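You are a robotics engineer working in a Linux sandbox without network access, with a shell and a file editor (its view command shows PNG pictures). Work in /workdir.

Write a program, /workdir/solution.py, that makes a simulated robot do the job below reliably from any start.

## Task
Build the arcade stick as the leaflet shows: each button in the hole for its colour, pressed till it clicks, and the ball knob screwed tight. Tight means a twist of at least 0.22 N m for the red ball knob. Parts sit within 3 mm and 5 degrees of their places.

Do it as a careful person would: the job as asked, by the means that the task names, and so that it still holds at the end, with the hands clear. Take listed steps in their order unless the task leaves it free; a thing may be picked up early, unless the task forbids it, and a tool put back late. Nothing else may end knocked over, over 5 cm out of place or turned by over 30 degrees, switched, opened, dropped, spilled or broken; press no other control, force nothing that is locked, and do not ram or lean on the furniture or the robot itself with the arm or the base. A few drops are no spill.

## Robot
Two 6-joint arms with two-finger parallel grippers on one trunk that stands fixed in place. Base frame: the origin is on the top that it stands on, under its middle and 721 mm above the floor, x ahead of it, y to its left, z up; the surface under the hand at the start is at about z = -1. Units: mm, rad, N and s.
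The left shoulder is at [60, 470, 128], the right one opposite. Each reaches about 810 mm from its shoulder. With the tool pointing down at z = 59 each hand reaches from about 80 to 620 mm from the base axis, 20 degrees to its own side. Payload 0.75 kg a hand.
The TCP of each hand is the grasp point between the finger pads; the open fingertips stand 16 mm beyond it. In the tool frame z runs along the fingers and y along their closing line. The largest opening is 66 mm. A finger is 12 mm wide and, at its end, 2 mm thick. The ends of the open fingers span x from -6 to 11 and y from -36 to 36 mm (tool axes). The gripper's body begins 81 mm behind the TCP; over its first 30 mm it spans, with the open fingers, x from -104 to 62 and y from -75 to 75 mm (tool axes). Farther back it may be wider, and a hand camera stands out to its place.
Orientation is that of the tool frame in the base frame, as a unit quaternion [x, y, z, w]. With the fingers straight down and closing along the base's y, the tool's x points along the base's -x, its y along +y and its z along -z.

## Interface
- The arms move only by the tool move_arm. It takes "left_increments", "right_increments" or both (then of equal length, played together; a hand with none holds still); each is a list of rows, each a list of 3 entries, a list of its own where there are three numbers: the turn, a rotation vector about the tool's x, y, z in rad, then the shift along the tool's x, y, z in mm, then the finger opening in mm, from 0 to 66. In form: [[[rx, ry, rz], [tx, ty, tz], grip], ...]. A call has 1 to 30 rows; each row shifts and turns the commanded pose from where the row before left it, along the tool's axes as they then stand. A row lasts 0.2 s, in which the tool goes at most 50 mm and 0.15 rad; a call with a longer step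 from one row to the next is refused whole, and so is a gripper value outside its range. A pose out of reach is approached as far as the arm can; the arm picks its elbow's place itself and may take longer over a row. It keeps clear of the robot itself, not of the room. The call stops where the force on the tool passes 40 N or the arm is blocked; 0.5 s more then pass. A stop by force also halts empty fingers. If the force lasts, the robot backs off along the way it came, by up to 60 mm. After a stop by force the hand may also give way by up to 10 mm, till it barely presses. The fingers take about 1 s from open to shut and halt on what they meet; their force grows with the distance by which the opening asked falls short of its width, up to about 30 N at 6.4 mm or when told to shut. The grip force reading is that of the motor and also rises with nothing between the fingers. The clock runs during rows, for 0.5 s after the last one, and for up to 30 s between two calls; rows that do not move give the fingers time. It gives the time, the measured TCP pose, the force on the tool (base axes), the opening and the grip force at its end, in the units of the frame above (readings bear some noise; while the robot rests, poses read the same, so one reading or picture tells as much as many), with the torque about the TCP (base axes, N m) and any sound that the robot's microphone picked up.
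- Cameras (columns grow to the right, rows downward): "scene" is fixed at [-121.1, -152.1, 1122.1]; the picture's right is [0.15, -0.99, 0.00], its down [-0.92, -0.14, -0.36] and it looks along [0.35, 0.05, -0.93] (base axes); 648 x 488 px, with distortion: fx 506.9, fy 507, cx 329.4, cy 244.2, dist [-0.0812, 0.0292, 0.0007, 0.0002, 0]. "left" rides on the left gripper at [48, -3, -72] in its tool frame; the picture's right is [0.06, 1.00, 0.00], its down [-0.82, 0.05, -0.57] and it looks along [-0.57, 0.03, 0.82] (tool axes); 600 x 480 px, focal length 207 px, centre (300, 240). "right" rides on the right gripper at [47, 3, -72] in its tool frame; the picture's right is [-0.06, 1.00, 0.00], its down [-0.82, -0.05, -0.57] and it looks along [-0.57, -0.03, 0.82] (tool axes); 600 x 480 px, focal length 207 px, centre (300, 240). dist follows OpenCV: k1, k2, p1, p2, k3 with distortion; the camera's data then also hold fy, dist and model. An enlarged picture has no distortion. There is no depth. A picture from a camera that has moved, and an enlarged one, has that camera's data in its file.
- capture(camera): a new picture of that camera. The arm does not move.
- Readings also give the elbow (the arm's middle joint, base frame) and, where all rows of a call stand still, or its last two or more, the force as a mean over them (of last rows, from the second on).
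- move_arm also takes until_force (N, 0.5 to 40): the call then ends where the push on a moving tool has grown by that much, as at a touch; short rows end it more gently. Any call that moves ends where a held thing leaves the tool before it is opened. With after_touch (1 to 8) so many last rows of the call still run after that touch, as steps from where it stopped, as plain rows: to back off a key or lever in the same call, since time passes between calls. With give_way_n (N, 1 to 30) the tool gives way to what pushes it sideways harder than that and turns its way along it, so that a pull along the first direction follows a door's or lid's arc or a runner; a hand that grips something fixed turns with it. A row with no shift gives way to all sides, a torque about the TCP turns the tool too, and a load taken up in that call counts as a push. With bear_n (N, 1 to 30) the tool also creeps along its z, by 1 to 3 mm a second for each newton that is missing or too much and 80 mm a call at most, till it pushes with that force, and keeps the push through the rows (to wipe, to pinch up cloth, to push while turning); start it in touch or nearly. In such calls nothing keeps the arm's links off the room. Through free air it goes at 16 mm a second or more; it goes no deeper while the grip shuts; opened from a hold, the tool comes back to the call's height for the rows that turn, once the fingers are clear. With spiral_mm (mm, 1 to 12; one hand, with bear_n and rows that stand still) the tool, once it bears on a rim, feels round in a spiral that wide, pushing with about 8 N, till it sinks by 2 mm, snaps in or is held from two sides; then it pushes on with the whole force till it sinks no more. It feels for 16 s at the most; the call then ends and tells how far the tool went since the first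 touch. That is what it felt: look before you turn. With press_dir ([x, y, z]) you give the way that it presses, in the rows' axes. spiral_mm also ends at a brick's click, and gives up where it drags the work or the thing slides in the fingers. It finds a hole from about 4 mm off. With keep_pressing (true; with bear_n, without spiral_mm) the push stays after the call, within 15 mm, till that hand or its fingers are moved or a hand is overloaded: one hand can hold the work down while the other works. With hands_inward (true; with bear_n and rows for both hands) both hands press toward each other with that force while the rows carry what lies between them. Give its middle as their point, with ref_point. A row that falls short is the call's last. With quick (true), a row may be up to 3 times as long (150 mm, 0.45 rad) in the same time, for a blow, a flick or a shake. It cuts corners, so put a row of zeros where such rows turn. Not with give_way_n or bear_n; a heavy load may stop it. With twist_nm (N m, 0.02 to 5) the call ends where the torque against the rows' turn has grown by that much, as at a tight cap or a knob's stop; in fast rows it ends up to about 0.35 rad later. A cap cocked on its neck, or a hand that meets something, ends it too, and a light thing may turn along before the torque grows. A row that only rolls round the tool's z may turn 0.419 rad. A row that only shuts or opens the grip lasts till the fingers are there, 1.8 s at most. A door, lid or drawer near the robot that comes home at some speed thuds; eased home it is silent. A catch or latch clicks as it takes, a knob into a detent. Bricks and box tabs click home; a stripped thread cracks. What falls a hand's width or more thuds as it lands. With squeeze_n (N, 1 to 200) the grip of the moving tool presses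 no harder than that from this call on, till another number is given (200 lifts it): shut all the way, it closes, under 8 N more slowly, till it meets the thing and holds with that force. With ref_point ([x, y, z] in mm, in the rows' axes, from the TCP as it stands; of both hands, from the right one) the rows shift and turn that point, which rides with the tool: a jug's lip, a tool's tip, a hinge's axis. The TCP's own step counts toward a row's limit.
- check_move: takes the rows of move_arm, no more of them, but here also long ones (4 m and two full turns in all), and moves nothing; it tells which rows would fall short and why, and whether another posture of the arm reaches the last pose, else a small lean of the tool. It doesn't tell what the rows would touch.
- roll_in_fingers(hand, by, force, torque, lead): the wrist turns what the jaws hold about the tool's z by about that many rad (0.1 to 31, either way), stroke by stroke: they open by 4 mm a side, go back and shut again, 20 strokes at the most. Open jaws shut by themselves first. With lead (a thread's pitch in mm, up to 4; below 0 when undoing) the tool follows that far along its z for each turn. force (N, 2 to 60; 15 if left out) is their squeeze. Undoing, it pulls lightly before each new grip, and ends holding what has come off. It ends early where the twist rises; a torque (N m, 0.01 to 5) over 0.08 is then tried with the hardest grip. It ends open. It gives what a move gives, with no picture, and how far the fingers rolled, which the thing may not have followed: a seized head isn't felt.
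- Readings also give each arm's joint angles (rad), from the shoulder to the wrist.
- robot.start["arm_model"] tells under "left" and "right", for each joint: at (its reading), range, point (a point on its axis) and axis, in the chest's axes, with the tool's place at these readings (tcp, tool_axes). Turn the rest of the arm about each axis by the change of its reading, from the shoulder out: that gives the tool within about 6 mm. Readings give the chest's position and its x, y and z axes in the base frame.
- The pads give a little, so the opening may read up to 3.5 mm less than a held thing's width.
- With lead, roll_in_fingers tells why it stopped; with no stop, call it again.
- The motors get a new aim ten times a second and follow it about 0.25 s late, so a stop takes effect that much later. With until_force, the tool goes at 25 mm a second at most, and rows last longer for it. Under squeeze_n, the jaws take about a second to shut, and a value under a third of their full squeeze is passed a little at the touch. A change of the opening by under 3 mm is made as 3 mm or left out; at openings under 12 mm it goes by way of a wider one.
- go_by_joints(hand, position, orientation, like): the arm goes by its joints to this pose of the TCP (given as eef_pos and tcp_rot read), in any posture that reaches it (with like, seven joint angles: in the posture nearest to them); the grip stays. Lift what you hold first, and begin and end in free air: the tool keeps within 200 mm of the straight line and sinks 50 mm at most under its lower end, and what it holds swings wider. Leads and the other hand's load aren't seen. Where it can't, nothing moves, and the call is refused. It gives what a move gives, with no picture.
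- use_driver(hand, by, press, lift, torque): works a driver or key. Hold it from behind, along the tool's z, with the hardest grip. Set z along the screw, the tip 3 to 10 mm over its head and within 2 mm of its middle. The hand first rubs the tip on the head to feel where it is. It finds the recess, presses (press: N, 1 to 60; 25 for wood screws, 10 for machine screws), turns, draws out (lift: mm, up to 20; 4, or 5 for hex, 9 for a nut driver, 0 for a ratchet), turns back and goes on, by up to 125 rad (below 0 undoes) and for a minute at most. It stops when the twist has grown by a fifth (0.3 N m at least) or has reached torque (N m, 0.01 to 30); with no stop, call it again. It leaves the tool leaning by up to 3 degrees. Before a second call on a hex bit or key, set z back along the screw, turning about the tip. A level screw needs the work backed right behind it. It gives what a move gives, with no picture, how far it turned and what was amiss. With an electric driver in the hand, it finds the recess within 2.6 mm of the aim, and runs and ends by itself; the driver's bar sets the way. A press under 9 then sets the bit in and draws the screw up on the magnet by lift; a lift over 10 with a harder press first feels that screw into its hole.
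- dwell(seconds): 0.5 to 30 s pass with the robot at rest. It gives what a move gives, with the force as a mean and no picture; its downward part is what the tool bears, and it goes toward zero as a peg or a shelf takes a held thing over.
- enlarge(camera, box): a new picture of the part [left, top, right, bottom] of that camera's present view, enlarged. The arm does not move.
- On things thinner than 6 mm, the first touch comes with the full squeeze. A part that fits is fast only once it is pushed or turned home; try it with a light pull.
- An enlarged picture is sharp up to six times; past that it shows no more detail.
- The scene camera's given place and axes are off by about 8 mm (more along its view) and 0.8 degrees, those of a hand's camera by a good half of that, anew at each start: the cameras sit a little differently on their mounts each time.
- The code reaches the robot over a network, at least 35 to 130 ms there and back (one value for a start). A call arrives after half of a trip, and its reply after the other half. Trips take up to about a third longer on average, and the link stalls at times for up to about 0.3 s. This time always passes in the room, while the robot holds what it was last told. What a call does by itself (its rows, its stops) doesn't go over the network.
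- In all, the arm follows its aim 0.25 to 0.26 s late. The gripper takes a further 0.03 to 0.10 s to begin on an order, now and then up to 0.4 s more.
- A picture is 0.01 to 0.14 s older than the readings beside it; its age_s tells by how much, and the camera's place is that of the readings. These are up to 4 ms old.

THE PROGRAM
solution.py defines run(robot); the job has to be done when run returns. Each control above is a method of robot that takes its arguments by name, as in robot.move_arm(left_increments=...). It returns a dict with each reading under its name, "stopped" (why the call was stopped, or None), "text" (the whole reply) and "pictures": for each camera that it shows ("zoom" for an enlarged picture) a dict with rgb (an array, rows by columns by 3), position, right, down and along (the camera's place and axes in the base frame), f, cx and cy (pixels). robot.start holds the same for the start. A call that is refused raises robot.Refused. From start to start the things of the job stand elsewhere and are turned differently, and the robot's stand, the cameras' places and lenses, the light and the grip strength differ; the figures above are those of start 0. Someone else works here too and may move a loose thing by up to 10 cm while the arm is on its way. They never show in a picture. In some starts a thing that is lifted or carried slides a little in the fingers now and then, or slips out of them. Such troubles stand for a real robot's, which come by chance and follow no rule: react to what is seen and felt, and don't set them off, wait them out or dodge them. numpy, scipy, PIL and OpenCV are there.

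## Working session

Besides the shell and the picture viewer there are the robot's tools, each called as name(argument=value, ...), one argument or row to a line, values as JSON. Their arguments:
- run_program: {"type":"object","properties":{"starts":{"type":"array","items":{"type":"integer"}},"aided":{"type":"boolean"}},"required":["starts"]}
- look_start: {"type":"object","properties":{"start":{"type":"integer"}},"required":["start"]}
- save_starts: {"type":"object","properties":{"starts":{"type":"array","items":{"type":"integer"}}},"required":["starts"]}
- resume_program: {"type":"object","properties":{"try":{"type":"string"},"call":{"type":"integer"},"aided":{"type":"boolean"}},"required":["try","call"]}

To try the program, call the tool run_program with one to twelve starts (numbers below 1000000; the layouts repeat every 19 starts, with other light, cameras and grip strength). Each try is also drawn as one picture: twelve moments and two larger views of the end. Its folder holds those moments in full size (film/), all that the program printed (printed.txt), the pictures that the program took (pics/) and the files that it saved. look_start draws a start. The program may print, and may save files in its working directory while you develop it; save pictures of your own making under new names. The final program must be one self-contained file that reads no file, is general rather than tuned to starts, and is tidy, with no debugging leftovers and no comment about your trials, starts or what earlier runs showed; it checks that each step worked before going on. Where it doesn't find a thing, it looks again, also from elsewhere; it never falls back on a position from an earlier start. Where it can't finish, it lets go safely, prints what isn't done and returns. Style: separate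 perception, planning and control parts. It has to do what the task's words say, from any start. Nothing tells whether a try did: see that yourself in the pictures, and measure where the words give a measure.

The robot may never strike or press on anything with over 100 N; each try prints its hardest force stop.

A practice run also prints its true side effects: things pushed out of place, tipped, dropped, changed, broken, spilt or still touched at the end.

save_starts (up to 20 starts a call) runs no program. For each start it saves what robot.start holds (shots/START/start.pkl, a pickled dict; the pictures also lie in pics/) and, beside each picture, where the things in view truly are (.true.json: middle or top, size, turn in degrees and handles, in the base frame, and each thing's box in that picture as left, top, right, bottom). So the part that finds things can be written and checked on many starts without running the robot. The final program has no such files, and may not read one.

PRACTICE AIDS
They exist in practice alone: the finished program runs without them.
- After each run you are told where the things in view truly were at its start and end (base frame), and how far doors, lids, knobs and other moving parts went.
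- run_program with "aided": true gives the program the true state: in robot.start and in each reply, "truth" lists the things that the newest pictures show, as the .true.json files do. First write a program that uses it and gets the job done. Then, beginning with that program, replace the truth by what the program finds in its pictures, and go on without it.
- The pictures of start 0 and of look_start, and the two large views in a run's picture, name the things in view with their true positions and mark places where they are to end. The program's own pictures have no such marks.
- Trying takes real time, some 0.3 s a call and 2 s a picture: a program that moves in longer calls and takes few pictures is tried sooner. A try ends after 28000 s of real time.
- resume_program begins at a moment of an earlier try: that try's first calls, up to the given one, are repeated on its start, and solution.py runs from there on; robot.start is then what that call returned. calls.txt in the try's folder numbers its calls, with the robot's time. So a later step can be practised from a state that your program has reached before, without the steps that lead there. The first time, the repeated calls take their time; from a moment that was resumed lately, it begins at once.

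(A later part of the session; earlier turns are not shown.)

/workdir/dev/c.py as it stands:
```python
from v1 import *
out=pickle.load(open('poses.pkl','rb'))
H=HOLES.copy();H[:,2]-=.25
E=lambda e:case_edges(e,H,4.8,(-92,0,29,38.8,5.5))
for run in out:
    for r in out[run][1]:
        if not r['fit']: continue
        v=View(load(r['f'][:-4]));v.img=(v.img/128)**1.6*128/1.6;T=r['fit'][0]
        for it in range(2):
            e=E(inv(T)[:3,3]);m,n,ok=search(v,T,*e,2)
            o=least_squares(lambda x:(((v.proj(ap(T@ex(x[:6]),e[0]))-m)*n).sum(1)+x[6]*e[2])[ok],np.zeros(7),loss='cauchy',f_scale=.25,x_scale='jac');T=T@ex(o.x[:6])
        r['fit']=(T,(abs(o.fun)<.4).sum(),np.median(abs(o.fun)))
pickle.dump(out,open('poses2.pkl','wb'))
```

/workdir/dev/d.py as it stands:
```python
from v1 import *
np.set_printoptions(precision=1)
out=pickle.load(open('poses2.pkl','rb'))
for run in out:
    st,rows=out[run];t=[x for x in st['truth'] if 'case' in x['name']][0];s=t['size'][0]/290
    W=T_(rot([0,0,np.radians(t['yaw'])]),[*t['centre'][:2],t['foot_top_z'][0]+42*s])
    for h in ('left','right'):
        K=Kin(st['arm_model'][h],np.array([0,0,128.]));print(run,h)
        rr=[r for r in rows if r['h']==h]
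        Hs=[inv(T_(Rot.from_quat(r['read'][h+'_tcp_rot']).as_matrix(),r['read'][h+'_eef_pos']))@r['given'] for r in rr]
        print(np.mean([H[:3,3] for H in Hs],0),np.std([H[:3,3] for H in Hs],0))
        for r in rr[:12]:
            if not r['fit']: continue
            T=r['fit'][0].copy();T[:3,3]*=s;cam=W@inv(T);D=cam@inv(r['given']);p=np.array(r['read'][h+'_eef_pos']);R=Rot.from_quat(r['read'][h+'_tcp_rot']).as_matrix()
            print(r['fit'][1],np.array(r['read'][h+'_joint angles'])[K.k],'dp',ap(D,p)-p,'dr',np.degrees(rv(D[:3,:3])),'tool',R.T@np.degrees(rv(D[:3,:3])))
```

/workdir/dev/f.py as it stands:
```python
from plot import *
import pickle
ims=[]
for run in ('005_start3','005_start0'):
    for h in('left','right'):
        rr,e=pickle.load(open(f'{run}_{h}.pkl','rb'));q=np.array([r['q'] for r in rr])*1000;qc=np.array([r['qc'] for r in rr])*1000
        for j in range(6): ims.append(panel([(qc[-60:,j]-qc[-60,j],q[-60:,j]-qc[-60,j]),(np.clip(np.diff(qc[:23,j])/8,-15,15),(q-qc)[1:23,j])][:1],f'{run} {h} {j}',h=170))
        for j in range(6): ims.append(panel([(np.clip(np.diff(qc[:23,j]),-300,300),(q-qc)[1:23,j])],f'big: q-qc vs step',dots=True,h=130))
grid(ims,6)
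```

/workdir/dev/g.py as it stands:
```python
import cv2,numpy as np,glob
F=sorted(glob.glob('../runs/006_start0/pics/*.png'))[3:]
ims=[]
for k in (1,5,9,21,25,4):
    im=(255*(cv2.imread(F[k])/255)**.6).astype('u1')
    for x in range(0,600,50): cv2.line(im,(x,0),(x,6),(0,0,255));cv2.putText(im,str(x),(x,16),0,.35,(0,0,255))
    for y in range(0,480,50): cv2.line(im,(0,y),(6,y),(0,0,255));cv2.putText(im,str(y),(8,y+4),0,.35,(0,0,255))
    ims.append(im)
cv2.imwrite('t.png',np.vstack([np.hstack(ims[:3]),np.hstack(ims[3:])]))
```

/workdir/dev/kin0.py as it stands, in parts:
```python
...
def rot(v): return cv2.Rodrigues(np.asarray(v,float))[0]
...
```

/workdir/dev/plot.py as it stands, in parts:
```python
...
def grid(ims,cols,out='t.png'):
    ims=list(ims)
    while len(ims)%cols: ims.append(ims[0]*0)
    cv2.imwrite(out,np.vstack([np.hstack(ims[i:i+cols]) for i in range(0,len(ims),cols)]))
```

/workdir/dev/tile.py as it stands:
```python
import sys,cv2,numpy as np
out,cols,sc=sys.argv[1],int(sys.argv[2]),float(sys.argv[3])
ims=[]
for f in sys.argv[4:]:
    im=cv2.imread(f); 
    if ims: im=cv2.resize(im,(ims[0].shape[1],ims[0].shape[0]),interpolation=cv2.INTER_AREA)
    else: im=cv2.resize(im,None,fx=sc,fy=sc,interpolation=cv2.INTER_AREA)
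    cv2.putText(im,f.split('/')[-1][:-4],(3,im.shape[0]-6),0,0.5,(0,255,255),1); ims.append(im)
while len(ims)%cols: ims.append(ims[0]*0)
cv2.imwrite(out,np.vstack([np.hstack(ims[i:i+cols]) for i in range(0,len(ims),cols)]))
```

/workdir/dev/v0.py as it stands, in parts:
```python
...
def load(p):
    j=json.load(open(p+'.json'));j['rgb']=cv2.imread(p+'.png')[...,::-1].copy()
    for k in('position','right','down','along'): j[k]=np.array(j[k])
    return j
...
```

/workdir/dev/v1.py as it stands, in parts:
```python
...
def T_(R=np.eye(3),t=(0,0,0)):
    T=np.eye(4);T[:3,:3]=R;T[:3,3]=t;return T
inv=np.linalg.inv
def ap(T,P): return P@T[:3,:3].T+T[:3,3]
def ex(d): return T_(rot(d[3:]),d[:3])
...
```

View /workdir/dev/t.png

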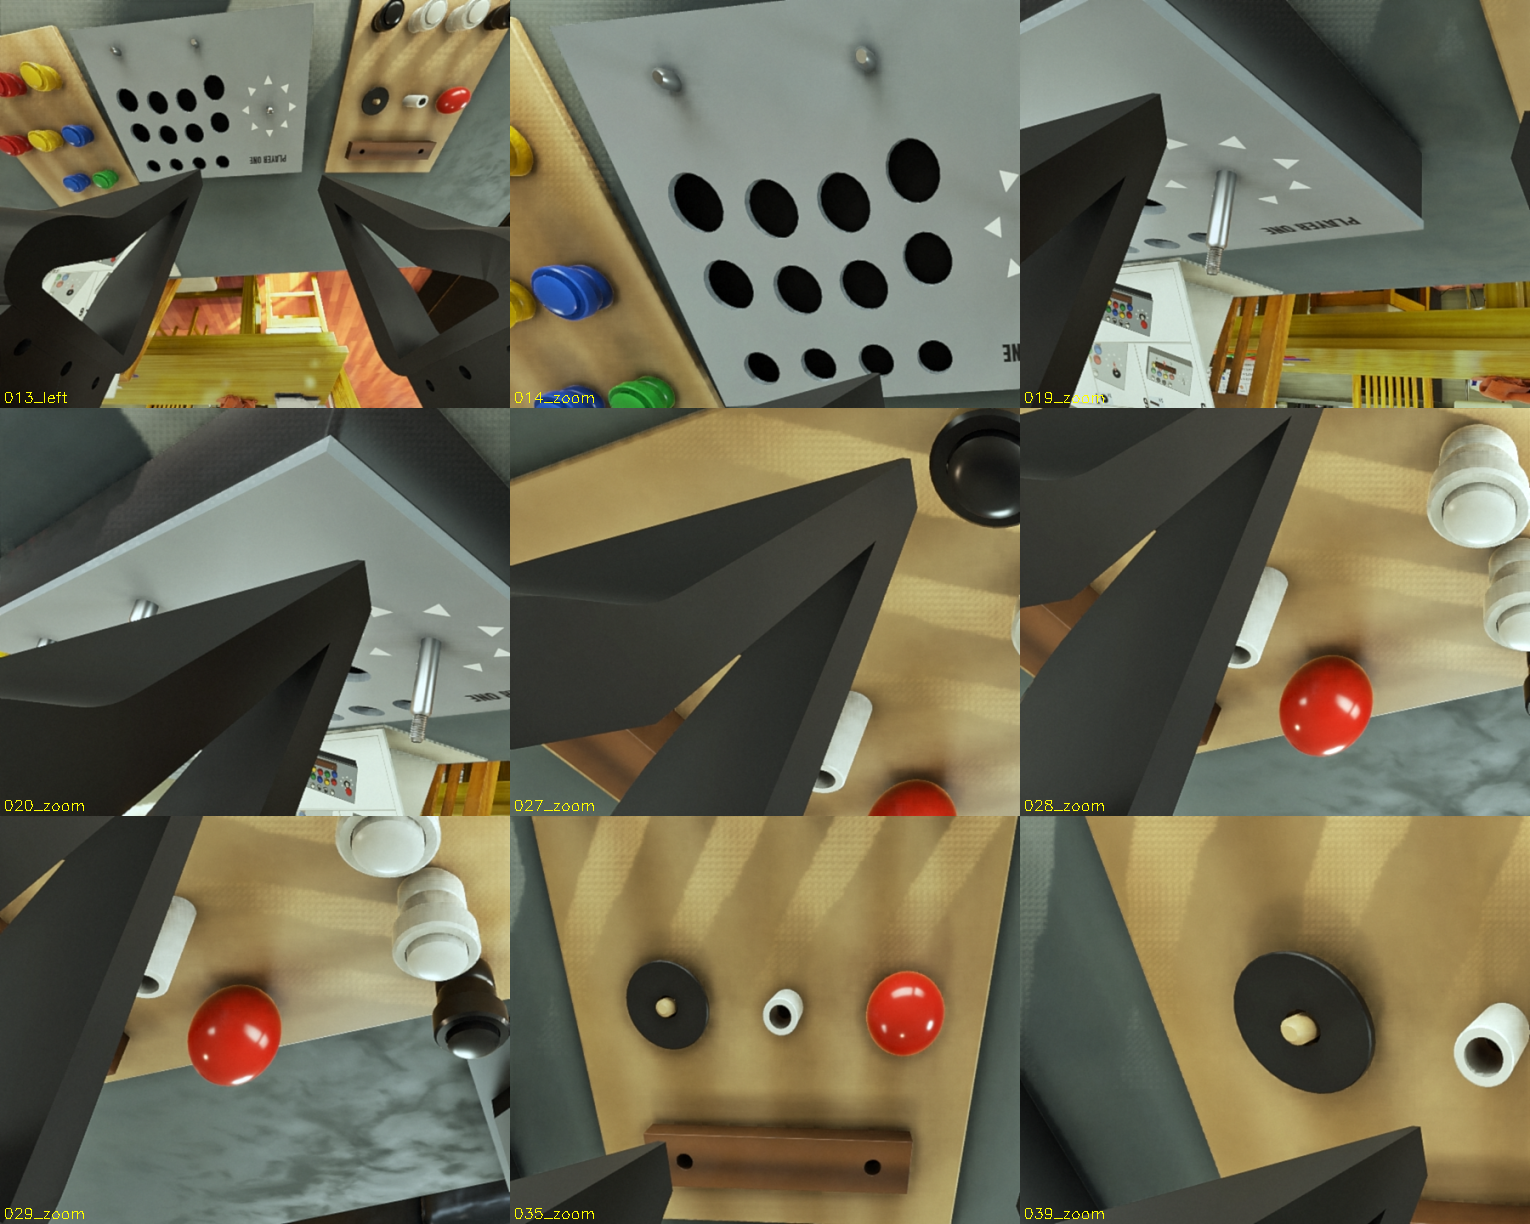

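```bash
cd /workdir && cut -c1-150 runs/007_start3/out.txt; cat dev/plot.py; python3 - <<'E'
import pickle
s=pickle.load(open('shots/0/start.pkl','rb'))
print([k for k in s]); print(s['arm_model']['left']); print({k:v for k,v in s['pictures']['left'].items() if k!='rgb'})
E
```

```text
go 3.9 [251.1  29.9 109.4] F [3.6, -7.4, -0.2] [0.1, 0.09, 0.02] lag [  2. -28.  12.  -2. -10.  -7.] {'truth': [{'name': 'arcade stick case', 'centre'
z100 5.3 [251.   30.5  94.7] F [3.11, -6.53, 0.64] [0.16, 0.07, 0.02] lag [  2. -14.   5.   0.  -3.  -5.] {'truth': [{'name': 'arcade stick case', 'ce
z95 6.6 [251.   30.   92.3] F [2.35, -4.94, 1.32] [0.16, 0.07, 0.04] lag [ 2. -7.  5.  0. -4. -5.] {'truth': [{'name': 'arcade stick case', 'centre': 
z90 8.0 [250.8  29.9  89.3] F [2.38, -4.61, 0.97] [0.13, 0.06, 0.01] lag [ 2. -3.  3.  0. -3. -5.] {'truth': [{'name': 'arcade stick case', 'centre': 
z85 9.3 [251.2  29.5  87.4] F [1.75, -3.68, 1.55] [0.09, 0.06, -0.01] lag [ 2.  2.  8.  0. -5. -4.] {'truth': [{'name': 'arcade stick case', 'centre':
z80 10.7 [251.2  29.2  84.9] F [1.55, -2.14, 1.7] [0.11, 0.08, 0.01] lag [ 2.  7.  8.  0. -5. -4.] {'truth': [{'name': 'arcade stick case', 'centre': 
z75 12.0 [251.6  28.5  83.1] F [0.84, -1.34, 2.3] [0.12, 0.08, 0.03] lag [ 2. 12. 10.  0. -5. -4.] {'truth': [{'name': 'arcade stick case', 'centre': 
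z70 13.4 [251.2  28.9  78.8] F [0.54, -0.83, 2.23] [0.15, 0.08, 0.0] lag [ 2. 15.  4.  0. -5. -4.] {'truth': [{'name': 'arcade stick case', 'centre': 
z65 14.8 [251.3  28.8  73.3] F [0.62, -0.77, 2.13] [0.14, 0.07, 0.03] lag [ 2. 16.  4.  0. -3. -4.] {'truth': [{'name': 'arcade stick case', 'centre':
z60 16.1 [251.   28.6  69.6] F [0.57, -0.84, 3.07] [0.13, 0.05, 0.01] lag [ 1. 18.  5.  0. -5. -4.] {'truth': [{'name': 'arcade stick case', 'centre':
z55 17.5 [249.7  27.1  66.4] F [-0.45, -1.18, 4.37] [0.12, -0.01, 0.01] lag [-1. 19.  7. -2. -5. -4.] {'truth': [{'name': 'arcade stick case', 'centre
z50 18.8 [248.3  25.9  62.2] F [-1.4, -2.24, 6.01] [0.2, -0.09, -0.03] lag [-5. 21.  7. -3. -4. -2.] {'truth': [{'name': 'arcade stick case', 'centre'
z45 20.2 [247.1  24.8  59.8] F [-3.04, -2.06, 7.85] [0.15, -0.17, -0.01] lag [-8. 27.  9. -5. -6. -2.] {'truth': [{'name': 'arcade stick case', 'centr
z40 21.5 [246.6  24.2  58. ] F [-3.65, -0.23, 14.87] [0.26, -0.15, 0.01] lag [ -8.  29.  13.  -7. -12.   0.] {'truth': [{'name': 'arcade stick case', 
z35 22.9 [246.6  24.2  58. ] F [-3.71, 0.24, 22.84] [0.56, 0.14, -0.03] lag [ -8.  40.  12.  -7. -17.   0.] {'truth': [{'name': 'arcade stick case', '
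z30 24.2 [246.5  24.3  58.1] F [-4.73, 4.03, 29.13] [0.58, 0.4, 0.03] lag [ -8.  50.  15.  -7. -24.   0.] {'truth': [{'name': 'arcade stick case', 'ce
z25 25.6 [246.5  24.4  58.1] F [-5.98, 7.64, 35.74] [0.68, 0.4, 0.02] lag [ -8.  61.  16.  -7. -30.   0.] {'truth': [{'name': 'arcade stick case', 'ce
z30 26.9 [246.5  24.4  58.1] F [-6.21, 9.01, 31.03] [0.42, 0.32, 0.0] lag [ -8.  54.  10.  -7. -17.   0.] {'truth': [{'name': 'arcade stick case', 'ce
z40 28.3 [246.5  24.3  58.1] F [-3.75, 3.48, 11.0] [-0.1, 0.09, 0.01] lag [-8. 36.  1. -9.  3.  0.] {'truth': [{'name': 'arcade stick case', 'centre':
z50 29.7 [245.8  26.5  58.4] F [-4.87, 1.55, 1.38] [-0.03, -0.18, -0.13] lag [-10.  20.  -3.  -7.   5.   5.] {'truth': [{'name': 'arcade stick case', 
z60 31.0 [245.7  29.4  61.4] F [-3.78, 4.03, -1.34] [-0.1, -0.05, -0.03] lag [-8.  8. -8. -3.  2.  5.] {'truth': [{'name': 'arcade stick case', 'centr
z70 32.4 [247.3  31.   65.4] F [-2.31, 3.05, -2.18] [-0.14, -0.06, 0.0] lag [-5. -4. -8. -2.  4.  5.] {'truth': [{'name': 'arcade stick case', 'centre
z80 33.8 [247.2  31.6  69.9] F [-0.87, 1.27, -2.85] [-0.11, -0.02, -0.01] lag [ -3. -16.  -9.  -2.   6.   3.] {'truth': [{'name': 'arcade stick case',
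z100 35.1 [247.   31.7  85.8] F [-0.1, -0.71, -3.58] [-0.13, -0.01, -0.02] lag [ -3. -25. -11.  -2.   4.   3.] {'truth': [{'name': 'arcade stick case'
until 36.5 [248.6  29.2  83.4] F [2.3, -4.6, 0.4] [0.12, 0.11, -0.01] lag [  -3.   57.   93.   -2. -161.    2.] {'stopped': "stopped in row 4 (left ha
still 37.7 [248.6  29.2  83.3] F [2.16, -4.86, 1.2] [0.12, 0.13, 0.07] lag [  -3.   57.   93.   -2. -161.    2.] {'truth': [{'name': 'arcade stick cas
up 38.5 [247.9  31.1 100.4] F [1.4, -2.7, -2.7] [-0.05, 0.04, 0.01] lag [  -3.   23.  101.    0. -158.    2.] {'truth': [{'name': 'arcade stick case',
down 39.3 [249.   29.4  96.9] F [2.3, -5.0, 1.4] [0.11, 0.12, 0.01] lag [  -3.   49.  102.    0. -160.   -4.] {'truth': [{'name': 'arcade stick case',
bear5 42.0 [249.5  28.5  74.5] F [1.18, -3.03, 1.72] [0.1, 0.06, 0.02] lag [ -3.  41.  37.   2. -60.  -2.] {'truth': [{'name': 'arcade stick case', 'c
still 43.2 [249.5  28.5  74.4] F [0.3, -1.27, 2.7] [0.18, 0.1, 0.03] lag [ -3.  41.  35.   2. -60.  -2.] {'truth': [{'name': 'arcade stick case', 'cen
bear15 45.9 [246.8  24.1  58.2] F [-2.46, -0.73, 12.83] [0.38, 0.04, 0.03] lag [-10.  23.   9.  -5.  -1.   0.] {'truth': [{'name': 'arcade stick case'
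still 47.1 [246.8  24.1  58.2] F [-1.91, -2.98, 16.48] [0.33, 0.0, -0.02] lag [-10.  23.   9.  -5.  -1.   0.] {'truth': [{'name': 'arcade stick case',
bear28 49.9 [246.8  24.2  58.3] F [-4.91, 5.31, 28.44] [0.55, 0.35, 0.01] lag [-8. 28. -0. -5. 11.  0.] {'truth': [{'name': 'arcade stick case', 'cent
still 51.0 [246.8  24.2  58.3] F [-5.0, 6.33, 29.61] [0.6, 0.33, 0.0] lag [-8. 28. -0. -5. 11.  0.] {'truth': [{'name': 'arcade stick case', 'centre':
up 52.0 [246.3  31.8  69.5] F [-0.7, 0.9, -3.7] [-0.13, 0.02, 0.0] lag [ -6. -28. -39.   0.  46.   2.] {'truth': [{'name': 'arcade stick case', 'centr
joints 53.0 [247.5  30.9 124.8] F [0.4, -0.5, -2.7] [-0.1, -0.04, -0.03] lag [ -5. -45. -12.   0.   2.   0.] {'truth': [{'name': 'arcade stick case', 
still 54.1 [247.6  30.8 125.8] F [-0.51, 0.13, -3.35] [-0.16, -0.01, 0.01] lag [ -5. -45.  -9.   0.   0.   0.] {'truth': [{'name': 'arcade stick case'
joints 55.1 [300.2  95.1 181.8] F [4.1, -6.7, 0.8] [-0.13, -0.01, 0.04] lag [ -7. -44.   5.   2.   2. -11.] {'truth': [{'name': 'arcade stick case', '
still 56.2 [300.6  96.3 181.2] F [4.39, -7.42, 0.84] [-0.09, -0.07, 0.0] lag [ -3. -44.   3.   2.  -0.  -8.] {'truth': [{'name': 'arcade stick case', 
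joints 57.2 [250.3  35.2 144.8] F [-1.6, 6.4, -2.2] [0.15, 0.03, 0.0] lag [  4.  -3. -14.   2.  -7.   2.] {'truth': [{'name': 'arcade stick case', 'ce
still 58.3 [249.7  33.5 144.3] F [-2.76, 7.19, -1.52] [0.09, 0.04, -0.02] lag [  2.  -5. -10.   2.  -5.   0.] {'truth': [{'name': 'arcade stick case',
import numpy as np,cv2
COL=[(200,0,0),(0,0,200),(0,150,0),(0,150,200),(150,0,150),(0,0,0)]
def panel(series,title='',w=300,h=220,dots=False):
    im=np.full((h,w,3),255,'u1');X=np.concatenate([s[0] for s in series]);Y=np.concatenate([s[1] for s in series])
    x0,x1,y0,y1=X.min(),X.max()+1e-9,Y.min(),Y.max()+1e-9
    f=lambda x,y:np.c_[35+(np.array(x)-x0)/(x1-x0)*(w-42),h-16-(np.array(y)-y0)/(y1-y0)*(h-32)].astype(int)
    if y0<0<y1: cv2.polylines(im,[f([x0,x1],[0,0])],False,(200,200,200))
    for (x,y),c in zip(series,COL*9):
        p=f(x,y)
        if not dots: cv2.polylines(im,[p],False,c,1,cv2.LINE_AA)
        for q in p: cv2.circle(im,tuple(map(int,q)),2,c,-1)
    for t,p in((title,(80,12)),(f'{y1:.4g}',(0,20)),(f'{y0:.4g}',(0,h-16)),(f'{x0:.4g}',(30,h-3)),(f'{x1:.4g}',(w-40,h-3))): cv2.putText(im,t,p,0,.38,(0,0,0),1,cv2.LINE_AA)
    cv2.rectangle(im,(0,0),(w-1,h-1),(128,128,128));return im
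def grid(ims,cols,out='t.png'):
    ims=list(ims)
    while len(ims)%cols: ims.append(ims[0]*0)
    cv2.imwrite(out,np.vstack([np.hstack(ims[i:i+cols]) for i in range(0,len(ims),cols)]))
['stopped', 'text', 'time_s', 'left_eef_pos', 'left_tcp_rot', 'left_force', 'left_torque', 'left_opening', 'left_grasp_force', 'left_joint angles', 'left_elbow', 'right_eef_pos', 'right_tcp_rot', 'right_force', 'right_torque', 'right_opening', 'right_grasp_force', 'right_joint angles', 'right_elbow', 'chest position', 'chest axes', 'pictures', 'arm_model']
{'at': [0.9231, 0.39497, 0.0, 1.04475, 0.00035, 1.71496, 0.92223], 'range': [[-3.05433, 3.05433], [-1.81514, 1.22173], [0.0, 0.0], [0.03491, 3.10669], [-3.05433, 3.05433], [-1.8326, 2.19911], [-3.05433, 3.05433]], 'point': [[60.0, 470.0, -48.0], [60.0, 470.0, 0.0], [60.0, 470.0, 0.0], [162.8, 334.1, 254.0], [282.4, 176.0, 280.2], [342.2, 96.9, 293.2], [341.4, 98.0, 188.5]], 'axis': [[0.0, 0.0, -1.0], [0.7975, 0.6033, 0.0], [0.0, 0.0, 0.0], [0.7975, 0.6033, 0.0], [-0.5981, 0.7907, -0.1307], [0.7975, 0.6033, -0.0004], [0.0082, -0.0101, 0.9999]], 'slides': [False, False, False, False, False, False, False], 'tcp': [340.7, 98.9, 93.5], 'tool_axes': [[-1.0, 0.0001, 0.0074], [0.0001, 0.9999, 0.0101], [-0.0074, 0.0101, -0.9999]]}
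{'position': array([293.5,  95.1, 292.1]), 'right': array([-0.059 ,  0.9982,  0.0116]), 'down': array([0.8214, 0.042 , 0.5688]), 'along': array([ 0.5673,  0.0431, -0.8224]), 'f': 206.6, 'cx': 300.0, 'cy': 240.0, 'age_s': 0.028}
```

```bash
cd /workdir/dev && python3 tile.py t.png 5 0.55 $(for i in $(seq 0 18); do echo ../shots/$i/pics/000_left.png; done)
```

```text
(no output)
```

View /workdir/dev/t.png

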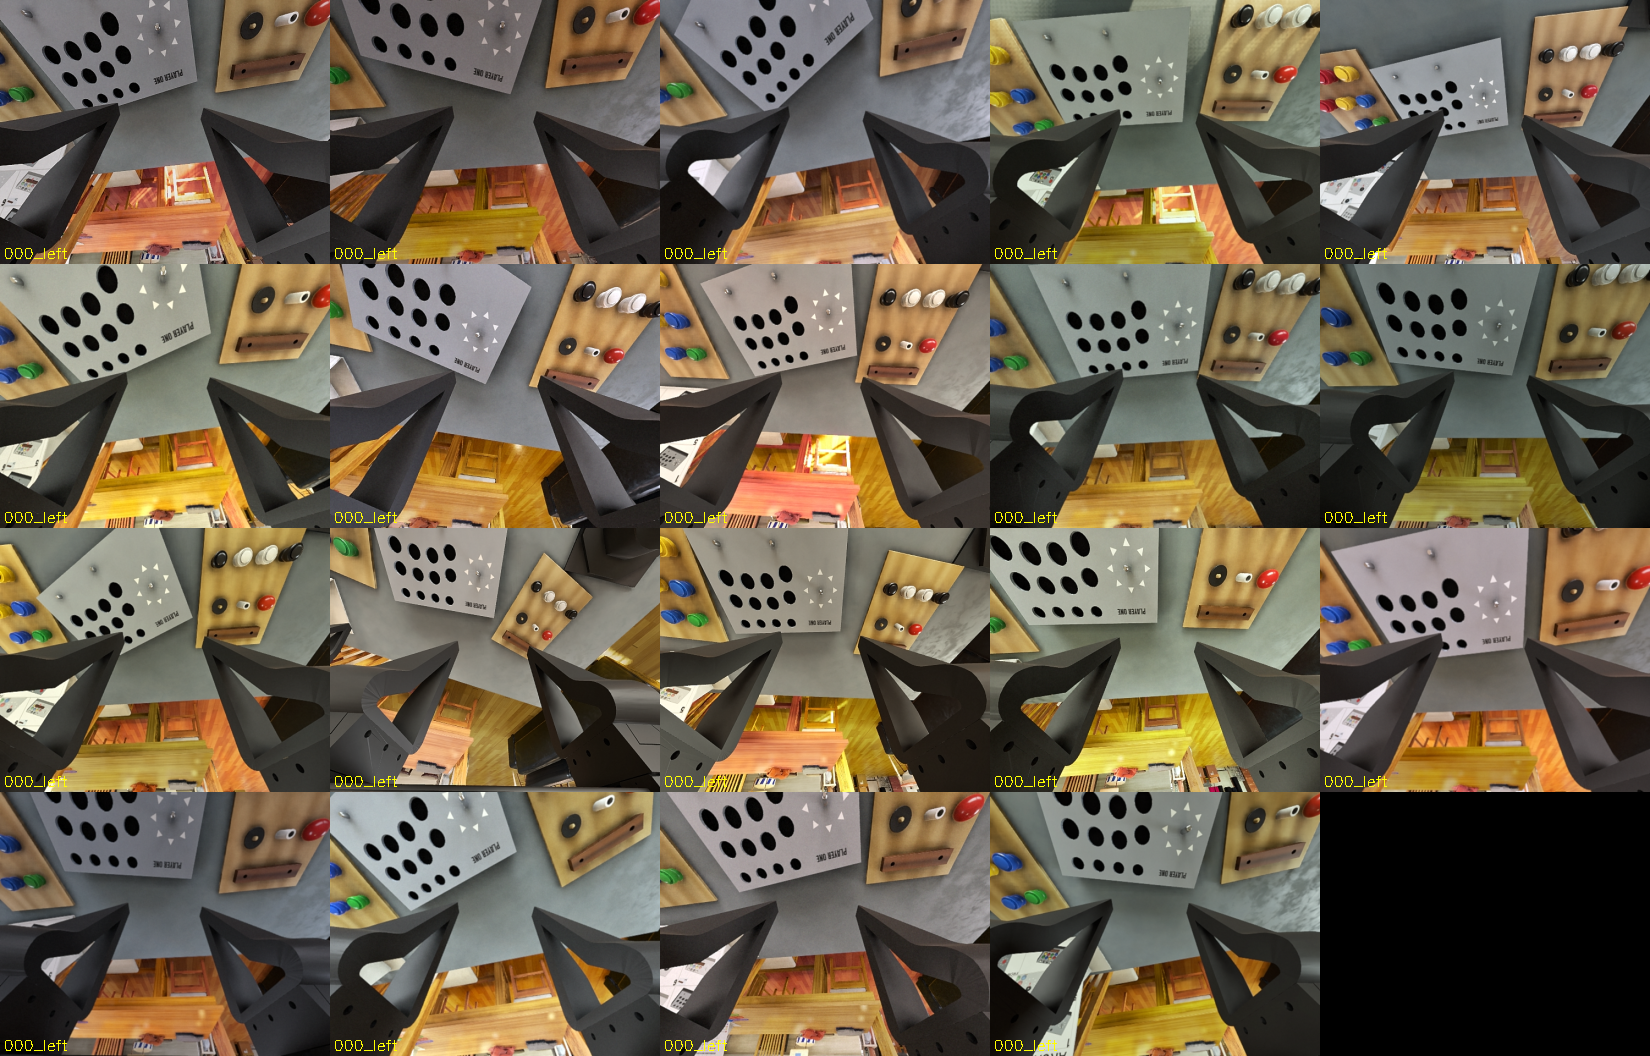

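```bash
mkdir -p /workdir/dev/src /workdir/dev/old && cd /workdir/dev && mv 005_* a.py b.py c.py d.py f.py g.py chk.py m?.png poses*.pkl t2.png t3.png old/ 2>/dev/null
python3 - <<'E'
import cv2,numpy as np
from v1 import *
H0={'left':T_(rot([-0.4898,-0.4608,1.4598]),[47.8,-3.1,-70.35]),'right':T_(rot([-0.47,-0.4977,1.5745]),[48.3,3.76,-72.2])}
HE={(3,'left'):[-1.05,3.3,1.7,1.3,-5.5,.45],(3,'right'):[.9,3.35,-2.3,2,-1,-.5],(0,'left'):[5.72,-3.99,-2.41,-1.83,-9.2,-0.62],(0,'right'):[4.3,-4.7,-3.3,4.5,1.5,1.1]}
sc=np.array([1,1,1,.001,.001,.001])
import glob
ims=[]
V=np.array([[8.7,0,16],[8.7,1.9,16],[16.4,19.6,-24],[18.5,40,-38],[18.5,200,-38],[-60,200,-70],[-35,8,-70],[-16.1,4,-24],[-1.1,0,16]])
for st,h in((3,'left'),(0,'left')):
    fs=sorted(glob.glob(f'../runs/006_start{st}/pics/*_{h}.png'))[1:6]
    for f,g in list(zip(fs,(66,50,34,18,6)))[::2]:
        im=cv2.imread(f);H=inv(ex(HE[st,h]*sc))@H0[h]
        for s in(-1,1):
            P=V.copy();P[:,1]=s*(P[:,1]+g/2);X=ap(inv(H),P);u=X[:,:2]/X[:,2:]*206.6+[299.5,239.5]
            cv2.polylines(im,[u.round().astype('i4')],True,(0,255,0))
        ims.append(im)
import plot;plot.grid(ims,3)
E
```

```text
(no output)
```

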